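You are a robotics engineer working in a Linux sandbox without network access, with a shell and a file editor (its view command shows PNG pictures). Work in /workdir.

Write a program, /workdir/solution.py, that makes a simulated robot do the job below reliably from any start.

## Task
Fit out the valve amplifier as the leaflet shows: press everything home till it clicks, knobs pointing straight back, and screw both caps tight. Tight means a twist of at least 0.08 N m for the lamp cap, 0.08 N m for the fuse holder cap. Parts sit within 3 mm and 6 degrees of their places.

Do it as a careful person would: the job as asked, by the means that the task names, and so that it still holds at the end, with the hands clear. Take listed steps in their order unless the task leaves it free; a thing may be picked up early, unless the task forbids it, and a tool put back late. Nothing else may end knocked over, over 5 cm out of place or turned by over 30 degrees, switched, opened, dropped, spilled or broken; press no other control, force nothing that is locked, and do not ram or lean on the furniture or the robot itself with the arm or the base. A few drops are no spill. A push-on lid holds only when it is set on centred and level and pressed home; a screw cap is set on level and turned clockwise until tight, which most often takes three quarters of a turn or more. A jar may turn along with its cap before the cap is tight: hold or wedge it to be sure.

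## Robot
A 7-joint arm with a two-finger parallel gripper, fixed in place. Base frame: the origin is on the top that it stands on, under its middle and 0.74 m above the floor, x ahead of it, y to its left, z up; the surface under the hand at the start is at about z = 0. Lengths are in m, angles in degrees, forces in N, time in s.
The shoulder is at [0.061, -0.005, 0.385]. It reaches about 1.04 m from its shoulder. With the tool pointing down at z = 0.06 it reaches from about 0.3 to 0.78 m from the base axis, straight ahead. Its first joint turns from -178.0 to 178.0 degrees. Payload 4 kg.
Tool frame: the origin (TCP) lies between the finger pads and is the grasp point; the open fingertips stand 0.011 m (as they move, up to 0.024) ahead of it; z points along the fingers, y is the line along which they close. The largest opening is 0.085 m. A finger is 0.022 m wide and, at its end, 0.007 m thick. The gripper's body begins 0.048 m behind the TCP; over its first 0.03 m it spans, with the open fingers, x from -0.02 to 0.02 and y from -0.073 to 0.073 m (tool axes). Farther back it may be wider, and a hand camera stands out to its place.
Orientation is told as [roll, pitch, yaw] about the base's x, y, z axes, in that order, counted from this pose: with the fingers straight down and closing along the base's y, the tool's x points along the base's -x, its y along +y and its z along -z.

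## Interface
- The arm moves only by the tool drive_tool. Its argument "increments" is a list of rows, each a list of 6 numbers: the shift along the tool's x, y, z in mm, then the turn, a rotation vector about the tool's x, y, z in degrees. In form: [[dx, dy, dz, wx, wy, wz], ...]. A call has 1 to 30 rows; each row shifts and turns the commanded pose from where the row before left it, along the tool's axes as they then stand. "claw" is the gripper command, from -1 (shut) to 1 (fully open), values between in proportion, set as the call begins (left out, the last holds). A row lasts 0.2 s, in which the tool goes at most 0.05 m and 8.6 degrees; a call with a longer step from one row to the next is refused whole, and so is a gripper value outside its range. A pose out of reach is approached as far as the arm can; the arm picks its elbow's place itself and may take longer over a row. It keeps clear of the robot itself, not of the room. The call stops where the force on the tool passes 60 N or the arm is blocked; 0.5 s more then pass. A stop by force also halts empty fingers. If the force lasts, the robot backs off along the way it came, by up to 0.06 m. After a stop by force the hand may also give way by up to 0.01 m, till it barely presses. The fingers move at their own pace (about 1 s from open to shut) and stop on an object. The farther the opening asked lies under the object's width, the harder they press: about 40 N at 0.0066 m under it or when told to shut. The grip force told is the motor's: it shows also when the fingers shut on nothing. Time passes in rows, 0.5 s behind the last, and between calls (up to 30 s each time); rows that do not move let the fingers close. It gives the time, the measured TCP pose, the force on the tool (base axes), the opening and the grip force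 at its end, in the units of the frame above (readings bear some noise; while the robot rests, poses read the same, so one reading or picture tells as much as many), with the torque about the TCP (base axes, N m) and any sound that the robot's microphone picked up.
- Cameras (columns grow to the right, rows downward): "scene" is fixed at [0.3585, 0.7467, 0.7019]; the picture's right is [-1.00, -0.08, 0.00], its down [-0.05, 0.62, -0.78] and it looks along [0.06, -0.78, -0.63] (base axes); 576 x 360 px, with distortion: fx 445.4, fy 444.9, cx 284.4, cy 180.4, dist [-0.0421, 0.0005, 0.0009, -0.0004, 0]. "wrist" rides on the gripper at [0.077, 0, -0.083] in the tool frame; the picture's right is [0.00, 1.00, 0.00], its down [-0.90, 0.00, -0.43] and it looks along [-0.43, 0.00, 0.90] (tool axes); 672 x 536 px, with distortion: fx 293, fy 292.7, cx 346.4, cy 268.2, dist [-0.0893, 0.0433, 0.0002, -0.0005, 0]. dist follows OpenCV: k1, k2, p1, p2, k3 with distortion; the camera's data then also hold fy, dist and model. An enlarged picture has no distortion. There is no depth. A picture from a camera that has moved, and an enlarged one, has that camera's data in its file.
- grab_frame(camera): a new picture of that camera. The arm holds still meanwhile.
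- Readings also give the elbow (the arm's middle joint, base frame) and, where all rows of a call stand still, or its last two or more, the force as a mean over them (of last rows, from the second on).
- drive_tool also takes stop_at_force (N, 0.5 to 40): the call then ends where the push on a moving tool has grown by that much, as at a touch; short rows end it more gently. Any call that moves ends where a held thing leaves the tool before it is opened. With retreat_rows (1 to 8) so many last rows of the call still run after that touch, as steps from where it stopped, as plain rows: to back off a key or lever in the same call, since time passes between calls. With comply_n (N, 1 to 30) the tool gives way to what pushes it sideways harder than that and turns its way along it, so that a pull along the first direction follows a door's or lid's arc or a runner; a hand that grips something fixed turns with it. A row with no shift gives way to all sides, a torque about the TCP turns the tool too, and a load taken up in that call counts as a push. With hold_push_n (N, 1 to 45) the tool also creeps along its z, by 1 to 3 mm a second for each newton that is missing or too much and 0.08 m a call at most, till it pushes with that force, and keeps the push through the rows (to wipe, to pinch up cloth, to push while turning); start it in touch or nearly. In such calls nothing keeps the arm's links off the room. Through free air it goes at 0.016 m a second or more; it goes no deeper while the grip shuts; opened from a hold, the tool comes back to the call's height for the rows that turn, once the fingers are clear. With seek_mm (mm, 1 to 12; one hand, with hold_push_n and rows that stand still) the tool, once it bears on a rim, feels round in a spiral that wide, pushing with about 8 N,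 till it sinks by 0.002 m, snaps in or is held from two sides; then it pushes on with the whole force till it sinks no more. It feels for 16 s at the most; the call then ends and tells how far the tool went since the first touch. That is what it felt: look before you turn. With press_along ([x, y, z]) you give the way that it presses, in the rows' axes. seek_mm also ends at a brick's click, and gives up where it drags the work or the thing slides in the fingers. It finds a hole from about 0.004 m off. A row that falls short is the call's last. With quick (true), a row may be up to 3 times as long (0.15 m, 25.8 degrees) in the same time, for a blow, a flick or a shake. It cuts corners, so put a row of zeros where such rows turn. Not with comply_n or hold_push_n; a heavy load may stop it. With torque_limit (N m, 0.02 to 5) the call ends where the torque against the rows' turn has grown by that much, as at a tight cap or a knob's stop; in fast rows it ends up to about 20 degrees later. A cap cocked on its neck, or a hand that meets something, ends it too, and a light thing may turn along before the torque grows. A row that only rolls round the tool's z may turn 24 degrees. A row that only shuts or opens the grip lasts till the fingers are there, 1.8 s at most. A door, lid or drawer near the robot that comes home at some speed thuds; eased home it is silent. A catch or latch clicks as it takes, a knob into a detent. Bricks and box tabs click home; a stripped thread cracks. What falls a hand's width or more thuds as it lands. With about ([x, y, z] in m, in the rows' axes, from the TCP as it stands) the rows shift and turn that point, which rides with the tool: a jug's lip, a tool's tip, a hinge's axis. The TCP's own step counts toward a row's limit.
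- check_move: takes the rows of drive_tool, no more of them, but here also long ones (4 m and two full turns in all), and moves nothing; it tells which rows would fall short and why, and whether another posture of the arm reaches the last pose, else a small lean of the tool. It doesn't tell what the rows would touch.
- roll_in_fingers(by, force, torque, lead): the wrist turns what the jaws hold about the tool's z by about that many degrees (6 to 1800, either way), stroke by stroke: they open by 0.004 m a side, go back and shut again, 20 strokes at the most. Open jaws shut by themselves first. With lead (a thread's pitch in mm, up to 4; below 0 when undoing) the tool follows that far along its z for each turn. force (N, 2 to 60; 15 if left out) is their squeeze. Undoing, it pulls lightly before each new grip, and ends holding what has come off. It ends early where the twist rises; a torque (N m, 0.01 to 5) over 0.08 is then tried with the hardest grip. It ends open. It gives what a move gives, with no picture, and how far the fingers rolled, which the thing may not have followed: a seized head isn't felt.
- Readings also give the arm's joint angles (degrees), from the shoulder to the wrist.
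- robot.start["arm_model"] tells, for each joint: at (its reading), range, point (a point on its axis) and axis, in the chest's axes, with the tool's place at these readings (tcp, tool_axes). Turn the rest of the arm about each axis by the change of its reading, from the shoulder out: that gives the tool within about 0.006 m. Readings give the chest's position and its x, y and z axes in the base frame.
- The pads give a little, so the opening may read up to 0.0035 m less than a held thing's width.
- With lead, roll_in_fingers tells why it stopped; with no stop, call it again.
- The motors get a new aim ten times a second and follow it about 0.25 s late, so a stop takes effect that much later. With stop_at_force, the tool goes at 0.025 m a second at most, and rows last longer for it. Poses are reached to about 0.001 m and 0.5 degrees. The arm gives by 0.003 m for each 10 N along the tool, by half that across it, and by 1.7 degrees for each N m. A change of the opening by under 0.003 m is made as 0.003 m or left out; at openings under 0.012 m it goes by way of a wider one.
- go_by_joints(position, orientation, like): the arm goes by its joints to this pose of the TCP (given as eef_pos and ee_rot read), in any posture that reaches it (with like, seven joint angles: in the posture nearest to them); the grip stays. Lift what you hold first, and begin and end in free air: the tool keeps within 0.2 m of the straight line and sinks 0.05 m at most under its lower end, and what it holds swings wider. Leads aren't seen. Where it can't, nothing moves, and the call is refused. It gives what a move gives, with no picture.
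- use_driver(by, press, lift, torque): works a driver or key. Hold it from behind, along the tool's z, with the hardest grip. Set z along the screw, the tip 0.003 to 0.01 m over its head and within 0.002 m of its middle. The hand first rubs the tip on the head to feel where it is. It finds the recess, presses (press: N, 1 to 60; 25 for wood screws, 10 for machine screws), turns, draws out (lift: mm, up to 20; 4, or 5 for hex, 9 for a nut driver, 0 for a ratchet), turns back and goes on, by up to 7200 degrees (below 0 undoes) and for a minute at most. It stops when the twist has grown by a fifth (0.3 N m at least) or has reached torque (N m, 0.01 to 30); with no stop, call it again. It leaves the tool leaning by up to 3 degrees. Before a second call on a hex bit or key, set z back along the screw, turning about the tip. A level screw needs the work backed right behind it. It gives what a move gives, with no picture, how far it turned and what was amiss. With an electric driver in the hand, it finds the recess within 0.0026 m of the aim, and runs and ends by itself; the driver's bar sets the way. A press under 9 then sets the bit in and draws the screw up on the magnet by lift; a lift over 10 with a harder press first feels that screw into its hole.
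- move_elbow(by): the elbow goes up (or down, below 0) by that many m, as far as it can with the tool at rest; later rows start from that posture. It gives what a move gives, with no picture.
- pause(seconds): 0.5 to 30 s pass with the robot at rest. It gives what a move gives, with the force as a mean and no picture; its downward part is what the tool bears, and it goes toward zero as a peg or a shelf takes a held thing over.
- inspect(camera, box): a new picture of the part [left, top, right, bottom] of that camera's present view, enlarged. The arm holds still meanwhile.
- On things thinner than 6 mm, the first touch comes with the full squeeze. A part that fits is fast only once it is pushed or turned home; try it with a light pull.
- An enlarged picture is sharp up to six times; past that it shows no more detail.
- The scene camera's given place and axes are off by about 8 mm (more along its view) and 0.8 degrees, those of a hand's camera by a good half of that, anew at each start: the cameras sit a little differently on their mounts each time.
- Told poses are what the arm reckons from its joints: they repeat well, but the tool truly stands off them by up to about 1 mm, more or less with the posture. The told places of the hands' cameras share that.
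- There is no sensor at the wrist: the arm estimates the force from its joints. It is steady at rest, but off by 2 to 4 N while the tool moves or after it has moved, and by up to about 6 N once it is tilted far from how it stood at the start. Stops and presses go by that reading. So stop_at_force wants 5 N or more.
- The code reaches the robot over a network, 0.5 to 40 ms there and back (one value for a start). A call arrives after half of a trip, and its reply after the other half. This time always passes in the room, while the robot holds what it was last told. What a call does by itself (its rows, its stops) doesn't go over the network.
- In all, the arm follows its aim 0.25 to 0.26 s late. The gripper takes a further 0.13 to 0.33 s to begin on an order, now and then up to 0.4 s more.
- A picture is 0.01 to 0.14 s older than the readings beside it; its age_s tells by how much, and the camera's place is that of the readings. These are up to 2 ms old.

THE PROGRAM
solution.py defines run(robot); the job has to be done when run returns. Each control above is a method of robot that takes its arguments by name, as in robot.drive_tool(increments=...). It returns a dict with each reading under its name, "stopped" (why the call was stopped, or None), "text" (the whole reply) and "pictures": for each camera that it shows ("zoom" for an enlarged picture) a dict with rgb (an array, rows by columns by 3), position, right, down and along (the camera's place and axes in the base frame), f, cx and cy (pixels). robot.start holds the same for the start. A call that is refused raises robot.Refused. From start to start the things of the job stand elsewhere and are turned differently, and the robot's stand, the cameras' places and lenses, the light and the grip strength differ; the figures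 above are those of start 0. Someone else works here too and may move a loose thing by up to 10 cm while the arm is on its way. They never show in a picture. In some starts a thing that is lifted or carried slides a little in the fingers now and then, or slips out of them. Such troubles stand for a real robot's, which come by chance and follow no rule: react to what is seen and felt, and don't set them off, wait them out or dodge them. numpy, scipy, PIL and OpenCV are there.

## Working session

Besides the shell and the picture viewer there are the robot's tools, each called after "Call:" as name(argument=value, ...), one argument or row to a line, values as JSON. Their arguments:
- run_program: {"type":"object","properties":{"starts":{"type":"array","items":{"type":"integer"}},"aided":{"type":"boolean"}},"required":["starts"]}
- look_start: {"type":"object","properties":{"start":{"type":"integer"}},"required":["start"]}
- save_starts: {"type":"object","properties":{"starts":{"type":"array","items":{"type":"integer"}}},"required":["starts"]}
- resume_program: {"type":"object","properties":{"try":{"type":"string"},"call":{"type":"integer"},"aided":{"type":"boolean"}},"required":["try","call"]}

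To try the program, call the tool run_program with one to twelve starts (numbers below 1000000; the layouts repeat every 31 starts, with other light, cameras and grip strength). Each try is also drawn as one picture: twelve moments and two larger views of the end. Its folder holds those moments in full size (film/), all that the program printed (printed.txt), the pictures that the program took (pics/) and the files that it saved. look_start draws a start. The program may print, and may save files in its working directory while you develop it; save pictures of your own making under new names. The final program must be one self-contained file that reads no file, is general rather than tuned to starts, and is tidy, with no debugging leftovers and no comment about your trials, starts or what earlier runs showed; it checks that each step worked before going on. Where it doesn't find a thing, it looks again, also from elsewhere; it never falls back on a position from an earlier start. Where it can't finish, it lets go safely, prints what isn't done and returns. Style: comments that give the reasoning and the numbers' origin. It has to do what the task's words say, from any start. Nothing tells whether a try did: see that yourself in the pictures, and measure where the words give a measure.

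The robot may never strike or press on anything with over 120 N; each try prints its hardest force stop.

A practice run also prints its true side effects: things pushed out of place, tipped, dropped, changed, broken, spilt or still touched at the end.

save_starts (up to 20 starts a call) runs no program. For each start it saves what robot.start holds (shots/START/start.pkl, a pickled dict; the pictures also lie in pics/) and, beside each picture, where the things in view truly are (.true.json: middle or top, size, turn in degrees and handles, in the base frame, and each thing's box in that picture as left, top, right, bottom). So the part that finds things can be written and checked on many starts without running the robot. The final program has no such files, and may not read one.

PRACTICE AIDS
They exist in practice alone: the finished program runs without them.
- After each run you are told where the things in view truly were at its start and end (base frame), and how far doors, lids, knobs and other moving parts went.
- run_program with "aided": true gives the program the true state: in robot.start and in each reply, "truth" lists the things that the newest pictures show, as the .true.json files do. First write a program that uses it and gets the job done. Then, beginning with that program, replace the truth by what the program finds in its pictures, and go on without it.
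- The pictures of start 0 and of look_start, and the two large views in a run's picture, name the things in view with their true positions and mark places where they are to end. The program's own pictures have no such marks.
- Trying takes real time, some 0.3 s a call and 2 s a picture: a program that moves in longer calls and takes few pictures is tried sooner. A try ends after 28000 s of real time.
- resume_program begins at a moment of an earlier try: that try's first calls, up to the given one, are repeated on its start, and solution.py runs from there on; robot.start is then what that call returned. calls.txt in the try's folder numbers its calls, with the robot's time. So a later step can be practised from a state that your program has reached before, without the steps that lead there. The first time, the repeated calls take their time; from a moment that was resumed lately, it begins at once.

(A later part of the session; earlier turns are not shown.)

```bash
cd /workdir; cat src/30_things.py src/35_parts.py
```

```text
# --------------------------------------------------------------------------------------
# Solids, for tests of clearance and of sight
# --------------------------------------------------------------------------------------

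def outside(*gaps):
    """Signed distance from the gaps to a solid's faces along its own axes."""
    return (np.sqrt(sum(np.maximum(gap, 0) ** 2 for gap in gaps))
            + np.minimum(functools.reduce(np.maximum, gaps), 0))


def coordinates(pose, points):
    """The x, y and z of points in a pose's axes, as three arrays."""
    local = pose.rot.T @ points.reshape(-1, 3).T - (pose.pos @ pose.rot)[:, None]
    return local.reshape((3,) + points.shape[:-1])


class Box:
    def __init__(self, frame, low, high):
        """`low` and `high` are opposite corners in the frame's axes, in mm."""
        low, high = np.array(low) * MM, np.array(high) * MM
        self.pose, self.half = frame @ Pose((low + high) / 2), (high - low) / 2
        self.top = self.pose.pos[2] + self.half[2]

    def distance(self, points):
        return outside(*(np.abs(c) - half for c, half in zip(coordinates(self.pose, points), self.half)))

    def corners(self):
        return self.pose.place(np.stack(grid(*[(-1, 1)] * 3), -1) * self.half)


class Rod:
    def __init__(self, frame, x, y, radius, low, high):
        """A cylinder along the frame's z, in mm."""
        self.pose = frame @ Pose(np.array([x, y, (low + high) / 2]) * MM)
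        self.half = np.array([radius, (high - low) / 2]) * MM

    def distance(self, points):
        x, y, z = coordinates(self.pose, points)
        return outside(np.sqrt(x * x + y * y) - self.half[0], np.abs(z) - self.half[1])

    def corners(self):
        around, end = grid(range(0, 360, 30), (-1, 1))
        return self.pose.place(self.half[0] * heading(around) + np.outer(end, UP) * self.half[1])


class Turned:
    def __init__(self, frame, radii, heights):
        """A shape turned about the frame's z, in mm. Its distances are rough but right in sign."""
        self.pose, self.radii, self.heights = frame, radii * MM, heights * MM

    def distance(self, points):
        (x, y, z), half = coordinates(self.pose, points), self.heights[-1] / 2
        return outside(np.hypot(x, y) - np.interp(z, self.heights, self.radii), np.abs(z - half) - half)


def distance_to(solids, points):
    return functools.reduce(np.minimum, (solid.distance(points) for solid in solids),
                            np.full(points.shape[:-1], np.inf))


def clearance(solids, poses, groups, enough=15 * MM, hopeless=-np.inf):
    """The least gap between the solids and groups of balls that ride with each of the poses.
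    Gaps above `enough` or below `hopeless` are not worked out exactly."""
    gaps = np.full(len(poses), enough)
    if not len(poses):
        return gaps
    middles = groups[..., :3].mean(1)
    spans = (norm(groups[..., :3] - middles[:, None]) + groups[..., 3]).max(1)
    middles, centre = poses.place(middles), poses.pos.mean(0)
    low, high = middles.min(0), middles.max(0)  # of each group over all poses
    for solid in sorted(solids, key=lambda solid: solid.distance(centre)):
        near = np.flatnonzero(solid.distance((low + high) / 2) - norm(high - low) / 2 - spans < enough)
        open_poses = np.flatnonzero(gaps > hopeless)
        if len(near) and len(open_poses):
            rough = solid.distance(middles[open_poses[:, None], near])
            gaps[open_poses] = np.minimum(gaps[open_poses], (rough + spans[near]).min(1))
            pose, group = np.nonzero(rough - spans[near] < gaps[open_poses, None])
            pose, group = open_poses[pose], near[group]
            exact = solid.distance(poses[pose].place(groups[group, :, :3])) - groups[group, :, 3]
            np.minimum.at(gaps, pose, exact.min(1))
    return gaps


def in_sight(solids, points, eye):
    """Whether no solid stands between the points and the eye. Low things hide only what is close."""
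    steps = np.array([2.5, 4, 6, 9, 13, 18, 24, 31, 40, 50, 62, 76]) * MM
    way = points[:, None] + unit(eye - points)[:, None] * steps[:, None]
    middle = way.reshape(-1, 3).mean(0)
    span = norm(way - middle).max()
    return distance_to([s for s in solids if s.distance(middle) < span], way).min(1) > -0.3 * MM


# --------------------------------------------------------------------------------------
# The things of the job. All sizes are in mm, measured in pictures from several sides.
# --------------------------------------------------------------------------------------

def ring(x, y, z, radius, spacing):
    """Points and tangents of a level circle, given in mm."""
    out = heading(np.linspace(0, 360, max(12, int(2 * np.pi * radius / spacing)), endpoint=False))
    return (np.array([x, y, z]) + radius * out) * MM, np.cross(UP, out)


def rectangle(x, y, z, length, width, spacing):
    """Points and tangents of a level rectangle about (x, y), given in mm."""
    points, tangents = [], []
    for along, across, run, off in ((X, Y, length, width), (Y, X, width, length)):
        steps = np.linspace(2 - run / 2, run / 2 - 2, max(2, int(run / spacing)))[:, None]
        for side in (-1, 1):
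            points.append(np.array([x, y, z]) + steps * along + side * off / 2 * across)
            tangents.append(np.tile(along, (len(steps), 1)))
    return np.vstack(points) * MM, np.vstack(tangents)


def joined(edges):
    return tuple(np.vstack(column) for column in zip(*edges))


@dataclass(eq=False)
class Fixture:
    """Something that stands on the bench and holds parts. Its frame lies on the bench top."""
    name: str
    hue: str      # of its main face
    top: float    # height of its main face
    size: tuple   # length and width
    edges: tuple  # points and tangents of the edges that pictures show
    boxes: list = field(default_factory=list)  # (low corner, high corner)
    rods: list = field(default_factory=list)   # (x, y, radius, bottom, top)

    def slabs(self, pose):
        x, y = np.array(self.size) / 2
        return [Box(pose, *box) for box in [((-x, -y, 0), (x, y, self.top))] + self.boxes]

    def solids(self, pose):
        return self.slabs(pose) + [Rod(pose, *rod) for rod in self.rods]

    def face(self, pose):
        """Points all over the main face."""
        x, y = grid(*[np.arange(8 - side / 2, side / 2 - 7, 6) for side in self.size])
        return pose.place(np.c_[x, y, 0 * x + self.top] * MM)


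# The chassis: x runs from the GAIN end to the FUSE end, y to the back (the transformers' side).
SHAFTS = [(-155 + 44 * i, -68) for i in range(6)]
PREAMP_SOCKETS = [(-150, -2), (-95, -2), (-40, -2)]
BIG_SOCKETS = [(25, -2), (87, -2), (150, -2)]
LAMP_HOLDER, FUSE_HOLDER = (115, -68), (162, -68)
CHASSIS = Fixture(
    "chassis", "plate", 52, (380, 200),
    joined([rectangle(0, 0, 52, 372, 192, 5)]
           + [ring(*at, *zr, 3) for at in PREAMP_SOCKETS for zr in ((52, 16.4), (70, 11.8))]
           + [ring(*at, *zr, 3) for at in BIG_SOCKETS for zr in ((52, 20), (64.4, 16), (62.8, 10.4))]
           + [ring(*at, 63.6, 3, 2) for at in SHAFTS]
           + [ring(*LAMP_HOLDER, *zr, 3) for zr in ((58, 11), (66, 8), (64.8, 5.2))]
           + [ring(*FUSE_HOLDER, *zr, 3) for zr in ((52, 10.5), (68, 10.5), (76, 7))]
           + [ring(-60, 68, 101.6, 16.4, 3)]
           + [ring(x, y, 52.5, 3, 2) for x in (-180, 180) for y in (-90, 90)]),
    boxes=[((-18, 47, 52), (48, 94, 108)), ((85, 44, 52), (165, 96, 114))],
    rods=([(*at, 12.3, 52, 70) for at in PREAMP_SOCKETS] + [(*at, 16, 52, 64.5) for at in BIG_SOCKETS]
          + [(*at, 3, 52, 65) for at in SHAFTS] + [(-60, 68, 16.5, 52, 102)]
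          + [(*LAMP_HOLDER, 11, 52, 58), (*LAMP_HOLDER, 8, 52, 66),
             (*FUSE_HOLDER, 10.5, 52, 68), (*FUSE_HOLDER, 7, 52, 76)]))

# The felt tray, with a drilled block for the fuse and the bulb at its front.
FUSE_HOLE, BULB_HOLE = (30, -72), (70, -72)
TRAY = Fixture("tray", "felt", 8, (196, 186),
               joined([rectangle(0, 0, 8, 192, 182, 4), rectangle(50, -72, 18, 76, 28, 3)]),
               boxes=[((12, -86, 8), (88, -58, 18))])

# The wooden rack for the valves, with the small holes at its front.
SMALL_HOLES = [(x, -32) for x in (-60, 0, 60)]
LARGE_HOLES = [(x, 30) for x in (-60, 0, 60)]
RACK = Fixture("rack", "rack", 20, (176, 124), rectangle(0, 0, 20, 176, 124, 3))

# The leaflet stands behind the chassis and leans back. Its frame is at the middle of its foot.
LEAFLET_FACE, LEAFLET_HALF, LEAFLET_HEIGHT = Pose(rot=about(X, -28.4)), 210, 301


def leaflet_solid(pose, margin):
    return Box(pose @ LEAFLET_FACE, (-LEAFLET_HALF - margin, -margin, 0),
               (LEAFLET_HALF + margin, 60 + margin, LEAFLET_HEIGHT + margin / 4))


def contour(profile, spacing):
    """Points along a turned shape's profile, with their normals: radius, height, outward, upward."""
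    corners, points = np.array(profile, float), []
    for a, b in zip(corners, corners[1:]):
        count = int(np.ceil(norm(b - a) / spacing))
        points += [(*(a + (b - a) * (k + 0.5) / count), *(unit(b - a)[::-1] * [1, -1])) for k in range(count)]
    return np.array(points)


def creases(profile, spacing):
    """Points and tangents of a profile's blunt corners, and the normals of the faces on either side."""
    corners, rings = np.array(profile, float), [np.zeros((4, 0, 3))]
    for a, b, c in zip(corners, corners[1:], corners[2:]):
        if 0.5 < unit(b - a) @ unit(c - b) < 0.99:
            points, tangents = ring(0, 0, b[1], b[0], spacing)
            rings.append([points, tangents, *(rise * np.cross(tangents, UP) - run * UP
                                              for run, rise in (unit(b - a), unit(c - b)))])
    return np.concatenate(rings, 1)


@dataclass(eq=False)
class Kind:
    """A kind of part. All are turned shapes; a part's frame has its origin at the foot (the end
    that goes in) and z toward the top. A knob's x is its pointer."""
    name: str
    profile: list  # (radius, height) from the foot to the top
    rims: list     # (radius, height) of the circles that show as edges
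    bands: list    # (tint, from height, to height)
    hole: tuple = None  # the rim that alone tells the ends apart, where the other end is plain black
    core: list = ()     # the profile of what is opaque, if the rest is glass
    firm: float = np.inf  # the radius beyond which it gives way to the fingers and to the bench

    def __post_init__(self):
        self.radii, self.heights = np.array(self.profile, float).T
        self.length, self.radius = self.heights[-1], self.radii.max()
        self.spacing = self.radius / 5
        self.rim_edges = joined([ring(0, 0, z, r, self.spacing) for r, z in self.rims])
        outlines = [profile for profile in (self.profile, self.core) if profile]
        flanks = np.vstack([contour(profile, self.spacing) for profile in outlines])
        self.flanks = np.unique(flanks[(flanks[:, 2] > 0.3) & (flanks[:, 0] > 0)], axis=0)
        self.creases = np.concatenate([creases(profile, self.spacing) for profile in outlines], 1)
        skin = []  # points and normals all over the surface, and the band that each is in
        for r, z, outward, upward in contour([(0, 0), *self.profile, (0, self.length)], self.spacing):
            points = ring(0, 0, z, r, self.spacing)[0]
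            band = next((k for k, (_, low, high) in enumerate(self.bands) if low <= z <= high), -1)
            skin.append((points, unit(points * [1, 1, 0]) * outward + UP * upward,
                         np.full((len(points), 1), band)))
        self.skin = joined(skin)
        levels = np.unique(np.r_[self.heights, np.arange(0, self.length, 7)])
        self.hull = np.vstack([ring(0, 0, z, self.radius_at(z - 1e-6, z + 1e-6), 7)[0] for z in levels])
        self.balls = clustered(np.c_[self.hull, np.zeros(len(self.hull))])

    def radius_at(self, *heights):
        return np.max([np.interp(z, self.heights, self.radii, 0, 0) for z in heights], 0)

    def firm_radius_at(self, heights):
        return np.minimum(self.radius_at(heights), self.firm)

    def solids(self, pose):
        """Cylinders that enclose the part, one from each step of the profile to the next."""
        steps = [0, *self.heights[1:][np.diff(self.heights) == 0], self.length]
        return [Rod(pose, 0, 0, self.radius_at(*np.linspace(low + 0.1, high - 0.1, 9)), low, high)
                for low, high in zip(steps, steps[1:])]

    def shape(self, pose=Pose()):
        return Turned(pose, self.radii, self.heights)

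    def opaque(self, pose):
        return Turned(pose, *np.array(self.core or self.profile, float).T)

    def edges(self, eye):
        """Points and tangents of the rims, and of the outline as an eye there sees it."""
        points, tangents, below, above = self.creases
        on_outline = dot(below, eye - points) * dot(above, eye - points) < 0
        r, z, outward, upward = self.flanks.T
        facing = (r - upward / outward * (eye[2] / MM - z)) / max(norm(eye[:2]) / MM, 1e-3)
        r, z, outward, upward, facing = (a[np.abs(facing) < 0.9, None]
                                         for a in (r, z, outward, upward, facing))
        sides = [heading(bearing(eye) + way * np.degrees(np.arccos(facing[:, 0]))) for way in (1, -1)]
        return joined([self.rim_edges, (points[on_outline], tangents[on_outline])]
                      + [((r * side + z * UP) * MM, outward * UP - upward * side) for side in sides])


def large_valve(name, top, tint):
    """These differ only in length and in the tint of the base. In the glass are a dark anode between
    two mica discs, and a silvered dome."""
    base = [(9.8, 0), (9.8, 11), (16, 11), (16, 32)]
    return Kind(name, base + [(14.2, 32), (14.2, top - 9), (10, top - 3), (2, top)],
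                [(16, 11.5), (16, 31.5), (12.6, 38.3), (12.6, top - 17.8)],
                [(tint, 11, 32), (GREY, 36, top)],
                core=base + [(0, 32), (0, 38), (7.2, 38), (7.2, top - 18), (0, top - 18), (0, top - 13.3),
                             (13.1, top - 13.3), (13.1, top - 9.3), (9.3, top - 3.8), (1, top - 1)])


KNOB = Kind("knob", [(12.2, 0), (12.2, 2.5), (10.3, 2.5), (10.1, 18)],
            [(12.2, 1.2), (10, 18)], [(BLACK, 0, 18)], firm=10.3)
FUSE = Kind("fuse", [(3.15, 0), (3.15, 32)],
            [(3.15, 0), (3.15, 6), (3.15, 26), (3.15, 32)], [(GREY, 0, 32)])
BULB = Kind("bulb", [(3.45, 0), (4.55, 1.2), (4.55, 14.7), (5.25, 17), (5.25, 23.1), (3.9, 26.2), (1.1, 27.6)],
            [(3.45, 0), (4.55, 1.2), (4.55, 14.7)], [(BRASS, 1.2, 14.2), (GREY, 15.2, 27.6)])
FUSE_CAP = Kind("fuse cap", [(10.4, 0), (10.4, 20.4)],
                [(10.4, 0), (7.3, 0), (10.2, 20.4)], [(BLACK, 0, 20.4)], hole=(7.3, 0))
LAMP_CAP = Kind("lamp cap", [(11.3, 0), (11.3, 22), (10.2, 22), (10, 24.5), (7.2, 28), (2, 30)],
                [(11.3, 0), (8.3, 0), (10.8, 22)], [(GREY, 0, 21), (RED, 22.5, 30)])
PREAMP = Kind("preamp valve", [(6.4, 0), (6.4, 7), (10.3, 7), (10.3, 47), (7.3, 52.3), (1.5, 55)],
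              [(9.1, 14.2), (9.1, 36.5), (9.4, 41)], [(GREY, 12, 55)],
              core=[(0, 12), (8.5, 12), (8.5, 14), (5.2, 14), (5.2, 36), (0, 36), (0, 41), (9.4, 41),
                    (9.4, 46.3), (6.9, 51.6), (1, 54)])
SHIELD = Kind("shield", [(14.4, 0), (14.4, 62)],
              [(14.4, 0), (14.4, 62), (6, 62)], [(GREY, 0, 62)], hole=(6, 62))
POWER, RECTIFIER = large_valve("power valve", 81, BLACK), large_valve("rectifier", 91, RUST)


@dataclass(eq=False)
class Seat:
    """A place for a part on a fixture. The heights are those of the part's foot."""
    kind: Kind
    fixture: Fixture
    at: tuple
    mouth: float  # where it begins to go in or on
    snug: float   # where it stops going by itself
    home: float   # where it ends up


# The job, in the leaflet's order. The heights were felt out with the parts in the hand.
SEATS = ([Seat(KNOB, CHASSIS, at, 65, 56.3, 55) for at in SHAFTS]
         + [Seat(FUSE, CHASSIS, FUSE_HOLDER, 76, 52, 52), Seat(BULB, CHASSIS, LAMP_HOLDER, 66, 53.3, 52),
            Seat(FUSE_CAP, CHASSIS, FUSE_HOLDER, 84, 71, 68.7),
            Seat(LAMP_CAP, CHASSIS, LAMP_HOLDER, 78, 61.1, 58.8)]
         + [Seat(PREAMP, CHASSIS, at, 70, 59, 53) for at in PREAMP_SOCKETS]
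         + [Seat(SHIELD, CHASSIS, at, 108, 62, 52.3) for at in PREAMP_SOCKETS]
         + [Seat(kind, CHASSIS, at, 64.4, 61.9, 53.3)
            for kind, at in zip((POWER, POWER, RECTIFIER), BIG_SOCKETS)])
CAPS, SLIM = (FUSE_CAP, LAMP_CAP), (FUSE, BULB)

# Where the parts are kept, unless they have toppled.
STORES = ([Seat(KNOB, TRAY, at, 8, 8, 8)
           for at in ((-68, 18), (-6, 18), (56, 18), (-56, -25), (6, -25), (68, -25))]
          + [Seat(FUSE, TRAY, FUSE_HOLE, 18, 8, 8), Seat(BULB, TRAY, BULB_HOLE, 18, 8, 8),
             Seat(FUSE_CAP, TRAY, (-22, -70), 8, 8, 8), Seat(LAMP_CAP, TRAY, (-70, -70), 8, 8, 8)]
          + [Seat(SHIELD, TRAY, (x, 68), 8, 8, 8) for x in (-65, 0, 65)]
          + [Seat(PREAMP, RACK, at, 20, 13, 13) for at in SMALL_HOLES]
          + [Seat(kind, RACK, at, 20, 9, 9) for kind, at in zip((POWER, POWER, RECTIFIER), LARGE_HOLES)])


@dataclass(eq=False)
class Part:
    kind: Kind
    pose: Pose
    seat: Seat = None      # on the chassis, once it has been put there
    clicked: bool = False

    @property
    def middle(self):
        return self.pose.place([0, 0, self.kind.length / 2 * MM])

    @property
    def top(self):
        return self.pose.place([0, 0, self.kind.length * MM])

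    @property
    def lying(self):
        return abs(self.pose.axis[2]) < 0.7

    @property
    def upright(self):
        return self.pose.axis[2] >= 0.7
```

```bash
cd /workdir; cat src/40_vision.py src/50_arm.py src/55_bench.py
```

```text
# --------------------------------------------------------------------------------------
# Finding and fitting edges
# --------------------------------------------------------------------------------------

def edge_normals(picture, points, tangents, pose=None):
    """Pixel places of edge points, and the unit normals of the edges there."""
    px = picture.project(points, pose)
    along = unit(picture.project(points + 0.1 * MM * tangents, pose) - px)
    return px, along[..., ::-1] * [1, -1]


def edge_strength(picture, px, normals):
    """How steeply the picture changes across the normals, less what it changes along the edges."""
    xx, xy, yy = np.moveaxis(sample(picture.tensor, px), -1, 0)
    nx, ny = np.moveaxis(normals, -1, 0)
    across = xx * nx * nx + 2 * xy * nx * ny + yy * ny * ny
    return np.sqrt(np.maximum(0, 3 * across - 2 * (xx + yy)))


class EdgeScan:
    """The edges that a picture shows within `reach` (mm) of a model's, along their normals."""

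    def __init__(self, picture, state, x, edges, spread, reach):
        pose, camera = state(x, picture)
        points, tangents = edges(picture, pose)
        px, normals = edge_normals(picture, pose.place(points), tangents @ pose.rot.T, camera)
        seen = picture.shows(px)
        self.count = seen.sum()
        if self.count < 4:
            return
        points, px, normals = points[seen], px[seen], normals[seen]
        self.per_mm = MM / np.median(picture.pixel_size(pose.place(points)))
        self.reach = max(reach * self.per_mm, 1.5)
        offsets = np.arange(-np.ceil(self.reach + 1), np.ceil(self.reach + 1) + 0.1, 0.5)
        strength = edge_strength(picture, px[:, None] + offsets[:, None] * normals[:, None],
                                 normals[:, None])
        before, here, after = strength[:, :-2], strength[:, 1:-1], strength[:, 2:]
        self.peaks = np.where((here > before) & (here >= after), here, 0)
        self.offsets = offsets[1:-1] + np.clip(
            0.25 * (after - before) / np.maximum(2 * here - before - after, 1e-9), -0.5, 0.5)
        self.weights = self.peaks ** 2 / (self.peaks ** 2 + (3 * picture.grain) ** 2)
        # Pixels that each point moves along its normal when a parameter changes by its spread.
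        nudged = [state(x + step, picture) for step in np.diag(spread * 1e-3)]
        self.slopes = 1e3 * np.transpose([dot(picture.project(p.place(points), c) - px, normals)
                                          for p, c in nudged])

    def nearest(self):
        """For each point, the offset (pixels) of the best edge near it, and its weight (0 to 1)."""
        best = (np.sqrt(self.peaks) * np.exp(-(self.offsets / self.reach) ** 2)).argmax(1)
        return self.offsets[np.arange(self.count), best], self.weights[np.arange(self.count), best]

    def agreement(self, steps, within):
        """For each step of the parameters, the weight of the points that land near an edge;
        `within` is a share of the reach."""
        width = max(within * self.reach, 0.8) * 2
        columns = np.arange(self.weights.shape[1])
        near = np.minimum(self.weights[::2] @ np.exp(-((columns - columns[:, None]) / width) ** 2), 1)
        index = np.clip(2 * self.slopes[::2] @ steps.T + columns.mean() + 0.5, 0, columns[-1])
        return np.take_along_axis(near, index.astype(int), 1).sum(0)


def best_step(scans, size):
    """The step (in spreads) that lays most points on edges, by random trials that close in on the
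    best ones. Unlike least squares it is not caught by streaks and flutes near the true edges."""
    random, steps = np.random.default_rng(0), np.zeros((1, size))
    for scatter, within in ((1, 0.14), (0.35, 0.09), (0.15, 0.06), (0.07, 0.045)):
        steps = np.resize(steps, (1500, size)) + scatter * random.normal(size=(1500, size))
        score = sum(scan.agreement(steps, within) for scan in scans)
        steps = steps[np.argsort(-score * np.exp(-0.01 * dot(steps, steps)))[:30]]
    return steps[0]


def fit_edges(pictures, state, edges, spread, reaches, search=False):
    """Fits a model's edges to pictures, by weighted least squares with ever smaller reach.

    state(x, picture) gives the model's pose and the camera's for parameters x, which start at
    0 and are expected to stay within `spread`. edges(picture, pose) gives the points and
    tangents in sight, in the model's frame. `reaches` are the distances in mm that an edge may
    be off, round by round; with `search` the first round tries the whole spread.
    Returns x and the share of points that lie on an edge.
    """
    spread = np.asarray(spread, float)
    x, support = np.zeros(len(spread)), 0.0
    for number, reach in enumerate(reaches):
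        scans = [EdgeScan(picture, state, x, edges, spread, reach) for picture in pictures]
        scans = [scan for scan in scans if scan.count >= 4]
        if not scans:
            return x, 0.0
        if search and number == 0:
            x = spread * best_step(scans, len(x))
            continue
        rows, gaps, weights, hits = [], [], [], []
        for scan in scans:
            offsets, weight = scan.nearest()
            # Neighbouring points share their errors, so each counts as good to 2/3 of the reach.
            rows.append(scan.slopes / (scan.reach / 1.5))
            gaps.append(offsets / (scan.reach / 1.5))
            weights.append(weight)
            hits.append(weight * (np.abs(offsets) < max(0.4 * scan.per_mm, 1.0)))
        rows, gaps, weights = np.vstack(rows), np.concatenate(gaps), np.concatenate(weights)
        step = np.zeros(len(x))
        for _ in range(4):
            trusted = rows.T * (weights / (1 + (2 * (gaps - rows @ step)) ** 2))
            step = np.linalg.solve(trusted @ rows + np.eye(len(x)), trusted @ gaps - x / spread)
        x, support = x + step * spread, float(np.concatenate(hits).mean())
    return x, support


class Plan:
    """A level grid over part of the bench, onto which pictures are laid as if seen from above."""

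    def __init__(self, middle, half, cell):
        self.middle, self.cell, self.low = middle, cell, middle[:2] - half
        self.count = int(round(2 * half / cell))
        steps = np.arange(self.count) * cell
        self.xy = self.low + np.stack(np.meshgrid(steps, steps), -1)

    def index(self, points):
        """Column and row (as fractions) of points."""
        return (np.asarray(points)[..., :2] - self.low) / self.cell

    def lay(self, picture, z):
        """The picture's tones on the level plane at this height, and where it shows that plane."""
        px = picture.project(np.dstack([self.xy, np.full(self.xy.shape[:2], z)]))
        blur = 0.4 * self.cell / max(picture.pixel_size(np.r_[self.xy.mean((0, 1)), z]), 1e-5)
        tone = cv2.GaussianBlur(picture.tone(), (0, 0), np.clip(blur, 0.1, 3))
        return sample(tone, px), picture.shows(px)

    def edge_field(self, pictures, z):
        """Mean edge direction of the pictures on a plane, as a vector of twice the angle (so an
        edge's sign does not count). Its length nears 1 for any clear edge, whatever the contrast."""
        total, views = 0, 0
        for picture in pictures:
            tone, seen = self.lay(picture, z)
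            seen = cv2.erode(seen.astype(np.uint8), np.ones((5, 5)))
            dx, dy = (cv2.Sobel(tone, -1, *order, scale=1 / 8) for order in ((1, 0), (0, 1)))
            xx, xy, yy = dot(dx, dx), dot(dx, dy), dot(dy, dy)
            total = total + np.dstack([xx - yy, 2 * xy]) * (seen / (xx + yy + 0.25 ** 2))[..., None]
            views = views + seen
        return (total / np.maximum(views, min(len(pictures), 1.5))[..., None]).astype(np.float32)

    def match(self, field, edges, yaws):
        """For each cell, the best agreement (up to 1) of a flat pattern of edges, and its yaw."""
        points, tangents = edges
        half = int(norm(points[:, :2]).max() / self.cell) + 2
        best, best_yaw = np.full(field.shape[:2], -1, np.float32), np.zeros(field.shape[:2])
        for yaw in yaws:
            column, row = np.round((points @ about(UP, yaw).T)[:, :2] / self.cell).astype(int).T + half
            doubled = heading(2 * (bearing(tangents) + yaw + 90)) / len(points)
            score = 0
            for channel in range(2):
                kernel = np.zeros((2 * half + 1,) * 2, np.float32)
                np.add.at(kernel, (row, column), doubled[:, channel])
                score = score + cv2.filter2D(field[..., channel], -1, kernel,
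                                             borderType=cv2.BORDER_CONSTANT)
            best_yaw[score > best] = yaw
            best = np.maximum(best, score)
        return best, best_yaw

    def peaks(self, score, apart, most):
        """Rows and columns of the highest cells that are at least `apart` from higher ones."""
        size = 2 * int(apart / self.cell) + 1
        rows, columns = np.nonzero((score == cv2.dilate(score, np.ones((size, size)))) & (score > 0))
        order = np.argsort(-score[rows, columns])[:most]
        return list(zip(rows[order], columns[order]))


def moved_level(pose, x):
    """A pose shifted by x[:3] (mm) and turned about the upright by x[3]."""
    return Pose(pose.pos + x[:3] * MM, about(UP, x[3]) @ pose.rot)


def fixture_edges(fixture, others=()):
    """The `edges` function of fit_edges for a fixture; what is in sight is worked out once."""
    in_view = {}

    def edges(picture, pose):
        if picture not in in_view:
            in_view[picture] = in_sight(fixture.solids(pose) + list(others),
                                        pose.place(fixture.edges[0]), picture.pose.pos)
        return tuple(column[in_view[picture]] for column in fixture.edges)
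    return edges


def fit_fixture(pictures, fixture, pose, others=(), shift=2.0):
    """A fixture's pose after fitting its edges, and the share of them that was found.
    Its place is known to about `shift` (mm) beforehand."""
    x, support = fit_edges(pictures, lambda x, picture: (moved_level(pose, x), picture.pose),
                           fixture_edges(fixture, others), [shift, shift, 0.05, shift / 2.5],
                           (3 * shift, shift / 2 + 0.5, 1, 0.6), search=True)
    return moved_level(pose, x), support


def face_share(pictures, fixture, pose):
    """How much of a fixture's face has its own hue."""
    like = np.vstack([p.calibration.likeness(p.colours(fixture.face(pose))) for p in pictures])
    return like[:, list(HUES).index(fixture.hue)].sum() / max(len(like), 100)


def search_fixture(pictures, fixture, plan, bench, others=()):
    """The best-fitting pose of a fixture anywhere on the plan, and its support."""
    field = plan.edge_field(pictures, bench + fixture.top * MM)
    field = cv2.GaussianBlur(field, (0, 0), 0.8)
    low = np.abs(fixture.edges[0][:, 2] / MM - fixture.top) < 14
    score, yaws = plan.match(field, tuple(column[low] for column in fixture.edges), np.arange(0, 360, 2))
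    poses = [level_pose(*plan.xy[cell], bench, yaws[cell]) for cell in plan.peaks(score, 0.02, 6)]
    # The chassis is the first thing sought, before colours can be judged.
    poses = [pose for pose in poses if fixture is CHASSIS or face_share(pictures, fixture, pose) > 0.4]
    fits = [fit_fixture(pictures, fixture, pose @ flip, others, 3)
            for pose in poses[:2] for flip in (Pose(), HALF_TURN)]
    return max(fits, key=lambda fit: fit[1], default=(None, 0))


def search_leaflet(pictures, row):
    """The leaflet's pose behind the chassis, or None: where pictures show paper just inside the
    lower part of its outline and the bench just outside."""
    pose = row @ Pose([0, 0.19, 0])
    for step, count in ((12.0, 13), (3.0, 4)):
        steps = np.arange(-count, count + 1) * step
        x, y, yaw = grid(steps * MM, steps * MM, steps / 4)
        poses, score = pose @ level_pose(x, y, 0, yaw), 0
        foot, side = np.linspace(-0.9, 0.9, 12) * LEAFLET_HALF, np.linspace(20, 120, 6)
        inner, outer = ((poses @ LEAFLET_FACE).place(MM * np.array(
            [(x, 0, inset) for x in foot] + [(way * (LEAFLET_HALF - inset), 0, z) for z in side for way in (1, -1)]))
            for inset in (step + 1, -step - 1))
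        for picture in pictures:
            tints = picture.tints * (picture.open[..., None] > 0)
            inside, beside = (sample(tints, picture.project(points)) / 255 for points in (inner, outer))
            score = np.maximum(score, (inside[..., GREY] - inside[..., BLACK]) * beside[..., WOOD])
        pose, support = poses[score.mean(1).argmax()], score.mean(1).max()
    return pose if support > 0.4 else None


def calibrate(pictures, chassis, others):
    """The camera's true place on its mount, and the chassis's pose, from pictures of the chassis
    taken with the tool turned and leaning different ways. Also gives the edges' support."""
    def state(x, picture):
        return moved_level(chassis, x), picture.told @ Pose(x[4:7] * MM, turn(x[7:10]))

    # The chassis's shift and turn; the camera's shift and turn, with the told size of its error.
    spread = np.array([7, 7, 0.1, 1, 4, 4, 4, 0.4, 0.4, 0.4])
    edges, fits = fixture_edges(CHASSIS, others), []
    for along in range(-20, 21, 5):  # the error is largest along the camera's view
        x = along * np.eye(10)[6]
        for share, reaches in ((1, (26, 6)), (0.6, (15, 4)), (0.3, (8, 3)), (1, (3, 2, 1, 0.7, 0.5, 0.5))):
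            step, support = fit_edges(pictures, lambda step, picture: state(x + step, picture), edges,
                                      share * spread, reaches, search=reaches[0] > 3)
            x = x + step
        fits.append((support, x))
    support, x = max(fits, key=lambda fit: fit[0])
    return Pose(x[4:7] * MM, turn(x[7:10])), moved_level(chassis, x), support


# --------------------------------------------------------------------------------------
# Driving the arm
# --------------------------------------------------------------------------------------

FULLY_OPEN = 0.085
STILL = [0.0] * 6


class Arm:
    """The robot's controls in terms of poses. All poses are in the frame that the wrist camera's
    told places are in; the tool's readings stand off that by a small constant, which is added."""

    def __init__(self, robot):
        self.robot, self.reading = robot, robot.start
        self.lens = robot.start["pictures"]["wrist"]
        self.offset = np.zeros(3)
        self.calibration = Calibration(self.tool.inverse() @ told_pose(self.lens))
        self.clicks = 0

    @property
    def tool(self):
        rot = Rotation.from_euler("xyz", self.reading["ee_rot"], degrees=True).as_matrix()
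        return Pose(self.reading["eef_pos"] + self.offset, rot @ POINTING_DOWN)

    @property
    def joints(self):
        return np.array(self.reading["joint angles"], float)

    @property
    def width(self):
        return float(self.reading["width"])

    @property
    def eye(self):
        return (self.tool @ self.calibration.mount @ self.calibration.mount_error).pos

    def align(self, tools, cameras):
        """Tells the readings' offset from the camera's mount, which alone turns with the tool.
        It takes the told poses of both, with the tool turned and leaning different ways."""
        rows = np.vstack([np.c_[np.eye(3), rot] for rot in tools.rot])
        offset, mount = np.linalg.lstsq(rows, (cameras.pos - tools.pos).ravel(), rcond=None)[0].reshape(2, 3)
        self.offset = self.offset + offset
        self.calibration.mount = Pose(mount, Rotation.from_matrix((tools.inverse() @ cameras).rot).mean().as_matrix())

    def is_at(self, pose):
        """Whether a free move has got there, but for what the next one makes up."""
        return norm(self.tool.pos - pose.pos) < 8 * MM and norm(rotvec_of(self.tool.rot.T @ pose.rot)) < 4

    def ask(self, control, **arguments):
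        reply = getattr(self.robot, control)(**arguments)
        self.clicks += any(sound in str(reply.get("heard")) for sound in ("snap", "click"))
        return reply

    def call(self, control, **arguments):
        self.reading = self.ask(control, **arguments)
        if "left the tool" in (self.reading["stopped"] or ""):
            raise Dropped("the part slipped out of the fingers", self.tool.pos)
        return self.reading

    def follow(self, poses, rest=0, **options):
        """Drives through the poses, one row each. Returns why it was stopped, or None.
        Rows count from the measured pose, so whatever the last move left over is made up."""
        steps = [a.inverse() @ b for a, b in zip([self.tool, *poses], poses)]
        rows = [[*map(float, step.pos / MM), *map(float, rotvec_of(step.rot))] for step in steps]
        rows += [STILL] * rest
        for first in range(0, len(rows), 30):
            stopped = self.call("drive_tool", increments=rows[first:first + 30], **options)["stopped"]
            if stopped:
                return stopped
        return None

    def glide(self, goal, step=0.03, **options):
        """Drives straight to a pose in rows of at most `step`."""
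        return self.follow(list(straight_way(self.tool, goal, step)), **options)

    def settle(self, goal, within=0.35 * MM):
        """The joints stick and slip by up to 1 mm, so steer out what a move left over."""
        for _ in range(4):
            if norm((goal.pos - self.tool.pos) * [1, 1, 0.5]) < within:
                break
            self.follow([self.tool.toward(goal, 0.8)], rest=1)

    def set_posture(self, goal, q):
        """Goes to a pose by the joints, which unlike rows also sets the elbow and the wrist.
        Tells whether the arm found a way."""
        angles = Rotation.from_matrix(goal.rot @ POINTING_DOWN).as_euler("xyz", degrees=True)
        try:
            return not self.call("go_by_joints", position=(goal.pos - self.offset).tolist(),
                                 orientation=angles.tolist(), like=q.tolist())["stopped"]
        except self.robot.Refused:
            return False

    def open_to(self, width):
        self.follow([], rest=1, claw=float(np.clip(2 * width / FULLY_OPEN - 1, -1, 1)))

    def push_down(self, force, poses=(), rest=0, **options):
        """Bears straight down with this force, at rest or while following the poses."""
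        along = (-UP @ self.tool.rot).tolist()
        return self.follow(poses, rest, hold_push_n=force, press_along=along, **options)

    def picture(self):
        data = self.ask("grab_frame", camera="wrist")["pictures"]["wrist"]
        return Picture(data, self.calibration, self.width)

    def pixels(self, points, tool):
        """Where points lie in the wrist camera's picture at tool poses, distortion aside."""
        local = (tool @ self.calibration.mount @ self.calibration.mount_error).inverse().place(points)
        xy = local[..., :2] / np.maximum(local[..., 2:], 1e-3)
        return xy * self.lens["f"] + [self.lens["cx"], self.lens["cy"]]

    def close_up(self, point, radius, margin=3 * MM):
        """An enlarged picture of the ball about a point."""
        camera = self.tool @ self.calibration.mount
        rim = point + radius * np.vstack([camera.rot.T[:2], -camera.rot.T[:2]])
        middle = np.array([self.lens["cx"], self.lens["cy"]])
        xy = (self.pixels(rim, self.tool) - middle) / self.lens["f"]
        r2 = np.minimum(dot(xy, xy), 2)[:, None]
        px = middle + self.lens["f"] * xy * (1 + self.lens["dist"][0] * r2 + self.lens["dist"][1] * r2 ** 2)
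        size = np.array(self.lens["rgb"].shape[1::-1])
        # Past six times an enlarged picture shows no more detail.
        half = size / 2 * np.clip((np.ptp(px, axis=0) / size).max(), 1 / 6, 0.9)
        middle = np.clip((px.min(0) + px.max(0)) / 2, half, size - half)
        box = np.round(np.r_[middle - half, middle + half]).astype(int).tolist()
        data = self.ask("inspect", camera="wrist", box=box)["pictures"]["zoom"]
        return Picture(data, self.calibration, self.width, margin)


# --------------------------------------------------------------------------------------
# What is known of the bench
# --------------------------------------------------------------------------------------

# The robot's own foot plate, its column, and the post on the plate.
ROBOT_STAND = [Box(Pose(), (-90, -133, 0), (123, 215, 103)), Rod(Pose(), 60, 0, 62, 0, 460),
               Rod(Pose(), -30, 170, 45, 0, 900)]
SQUARE = 0.03


class Bench:
    def __init__(self):
        self.level = 0.0  # height of the bench top
        self.poses = {}   # of the fixtures found so far
        self.leaflet = None  # its pose, once found
        self.parts = []   # all known parts, but for one in the hand
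        self.clutter = []  # solids for whatever else lies about
        self.bare = set()  # the squares of a grid of side SQUARE where the bare bench top was seen

    def row(self):
        """The chassis's frame, turned about if need be so that y points away from the robot."""
        chassis = self.poses[CHASSIS]
        facing = chassis.local(SHOULDER)[1] < 0
        return chassis if facing else chassis @ HALF_TURN

    def leaflet_room(self):
        """The space in which the leaflet may stand, for all that is known so far."""
        if self.leaflet:
            return leaflet_solid(self.leaflet, 8)
        if CHASSIS in self.poses:
            return Box(self.row() @ Pose([0, 0.11, 0]) @ LEAFLET_FACE, (-370, 0, 0), (370, 150, 320))
        return self.all_below(280)

    def part_solids(self, *without):
        return [solid for part in self.parts if part not in without for solid in part.kind.solids(part.pose)]

    def things(self, *without):
        """The solids of the fixtures and of the parts."""
        return ([solid for fixture, pose in self.poses.items() for solid in fixture.solids(pose)]
                + self.part_solids(*without))

    def solids(self, *without):
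        return [self.all_below(0), self.leaflet_room()] + ROBOT_STAND + self.things(*without)

    def slabs(self):
        """The solids whose level tops things can rest on."""
        return [self.all_below(0)] + [box for fixture, pose in self.poses.items() for box in fixture.slabs(pose)]

    def all_below(self, height):
        return Box(Pose([0, 0, self.level]), (-2000, -2000, -500), (2000, 2000, height))

    def ground(self, points):
        """The height of the face that something would rest on at these places."""
        height = np.full(np.shape(points)[:-1], self.level)
        for box in self.slabs():
            over = (np.abs(box.pose.local(points)) <= box.half)[..., :2].all(-1)
            height = np.where(over, np.maximum(height, box.top), height)
        return height

    def lay_down(self, kind, middle, yaw):
        """The pose in which a part comes to rest on its side, its top toward `yaw`: of all slopes,
        the one that brings its middle lowest. That also covers one that hangs over an edge."""
        heights = np.arange(0.01, kind.length, 0.5)
        along, slopes = (heights - kind.length / 2) * MM, np.arange(-25, 25.1, 0.5)
        line, radii = middle + np.outer(along, heading(yaw)), kind.firm_radius_at(heights) * MM
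        below = self.ground(line)
        needed = below + radii
        for share in (-0.7, -0.35, 0.35, 0.7):  # its flank may rest on a low step, though not on a wall
            step = self.ground(line + np.outer(share * radii, heading(yaw + 90)))
            needed = np.where(step < below + radii, np.maximum(needed, step + radii * np.sqrt(1 - share ** 2)), needed)
        lift = (needed - np.outer(np.tan(np.radians(slopes)), along)).max(1) + 2e-6 * np.abs(slopes)
        rot = about(UP, yaw) @ about(Y, 90 - slopes[lift.argmin()])
        return Pose([*middle[:2], lift.min()], rot) @ Pose([0, 0, -kind.length / 2 * MM])

    def place(self, seat, height):
        """The pose of a part in a seat, its foot at this height (mm) and its x to the back."""
        return self.poses[seat.fixture] @ level_pose(*np.array([*seat.at, height]) * MM, 90.0)

    def loose(self, kind):
        return [part for part in self.parts if part.kind is kind and not part.seat]

    def occupant(self, seat):
        return next((part for part in self.parts if part.seat is seat), None)

    def vacant(self, seat):
        point = self.place(seat, seat.mouth + 3).pos
        return all(part.kind.shape(part.pose).distance(point) > seat.kind.radius * MM for part in self.parts)

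    def move(self, fixture, pose):
        """Notes a fixture's newly measured pose. What is on it has gone along with it."""
        if fixture in self.poses:
            old = self.poses[fixture]
            for part in self.parts:
                if (np.abs(old.local(part.middle)[:2]) < np.array(fixture.size) / 2 * MM).all():
                    part.pose = pose @ old.inverse() @ part.pose
        self.poses[fixture] = pose
```

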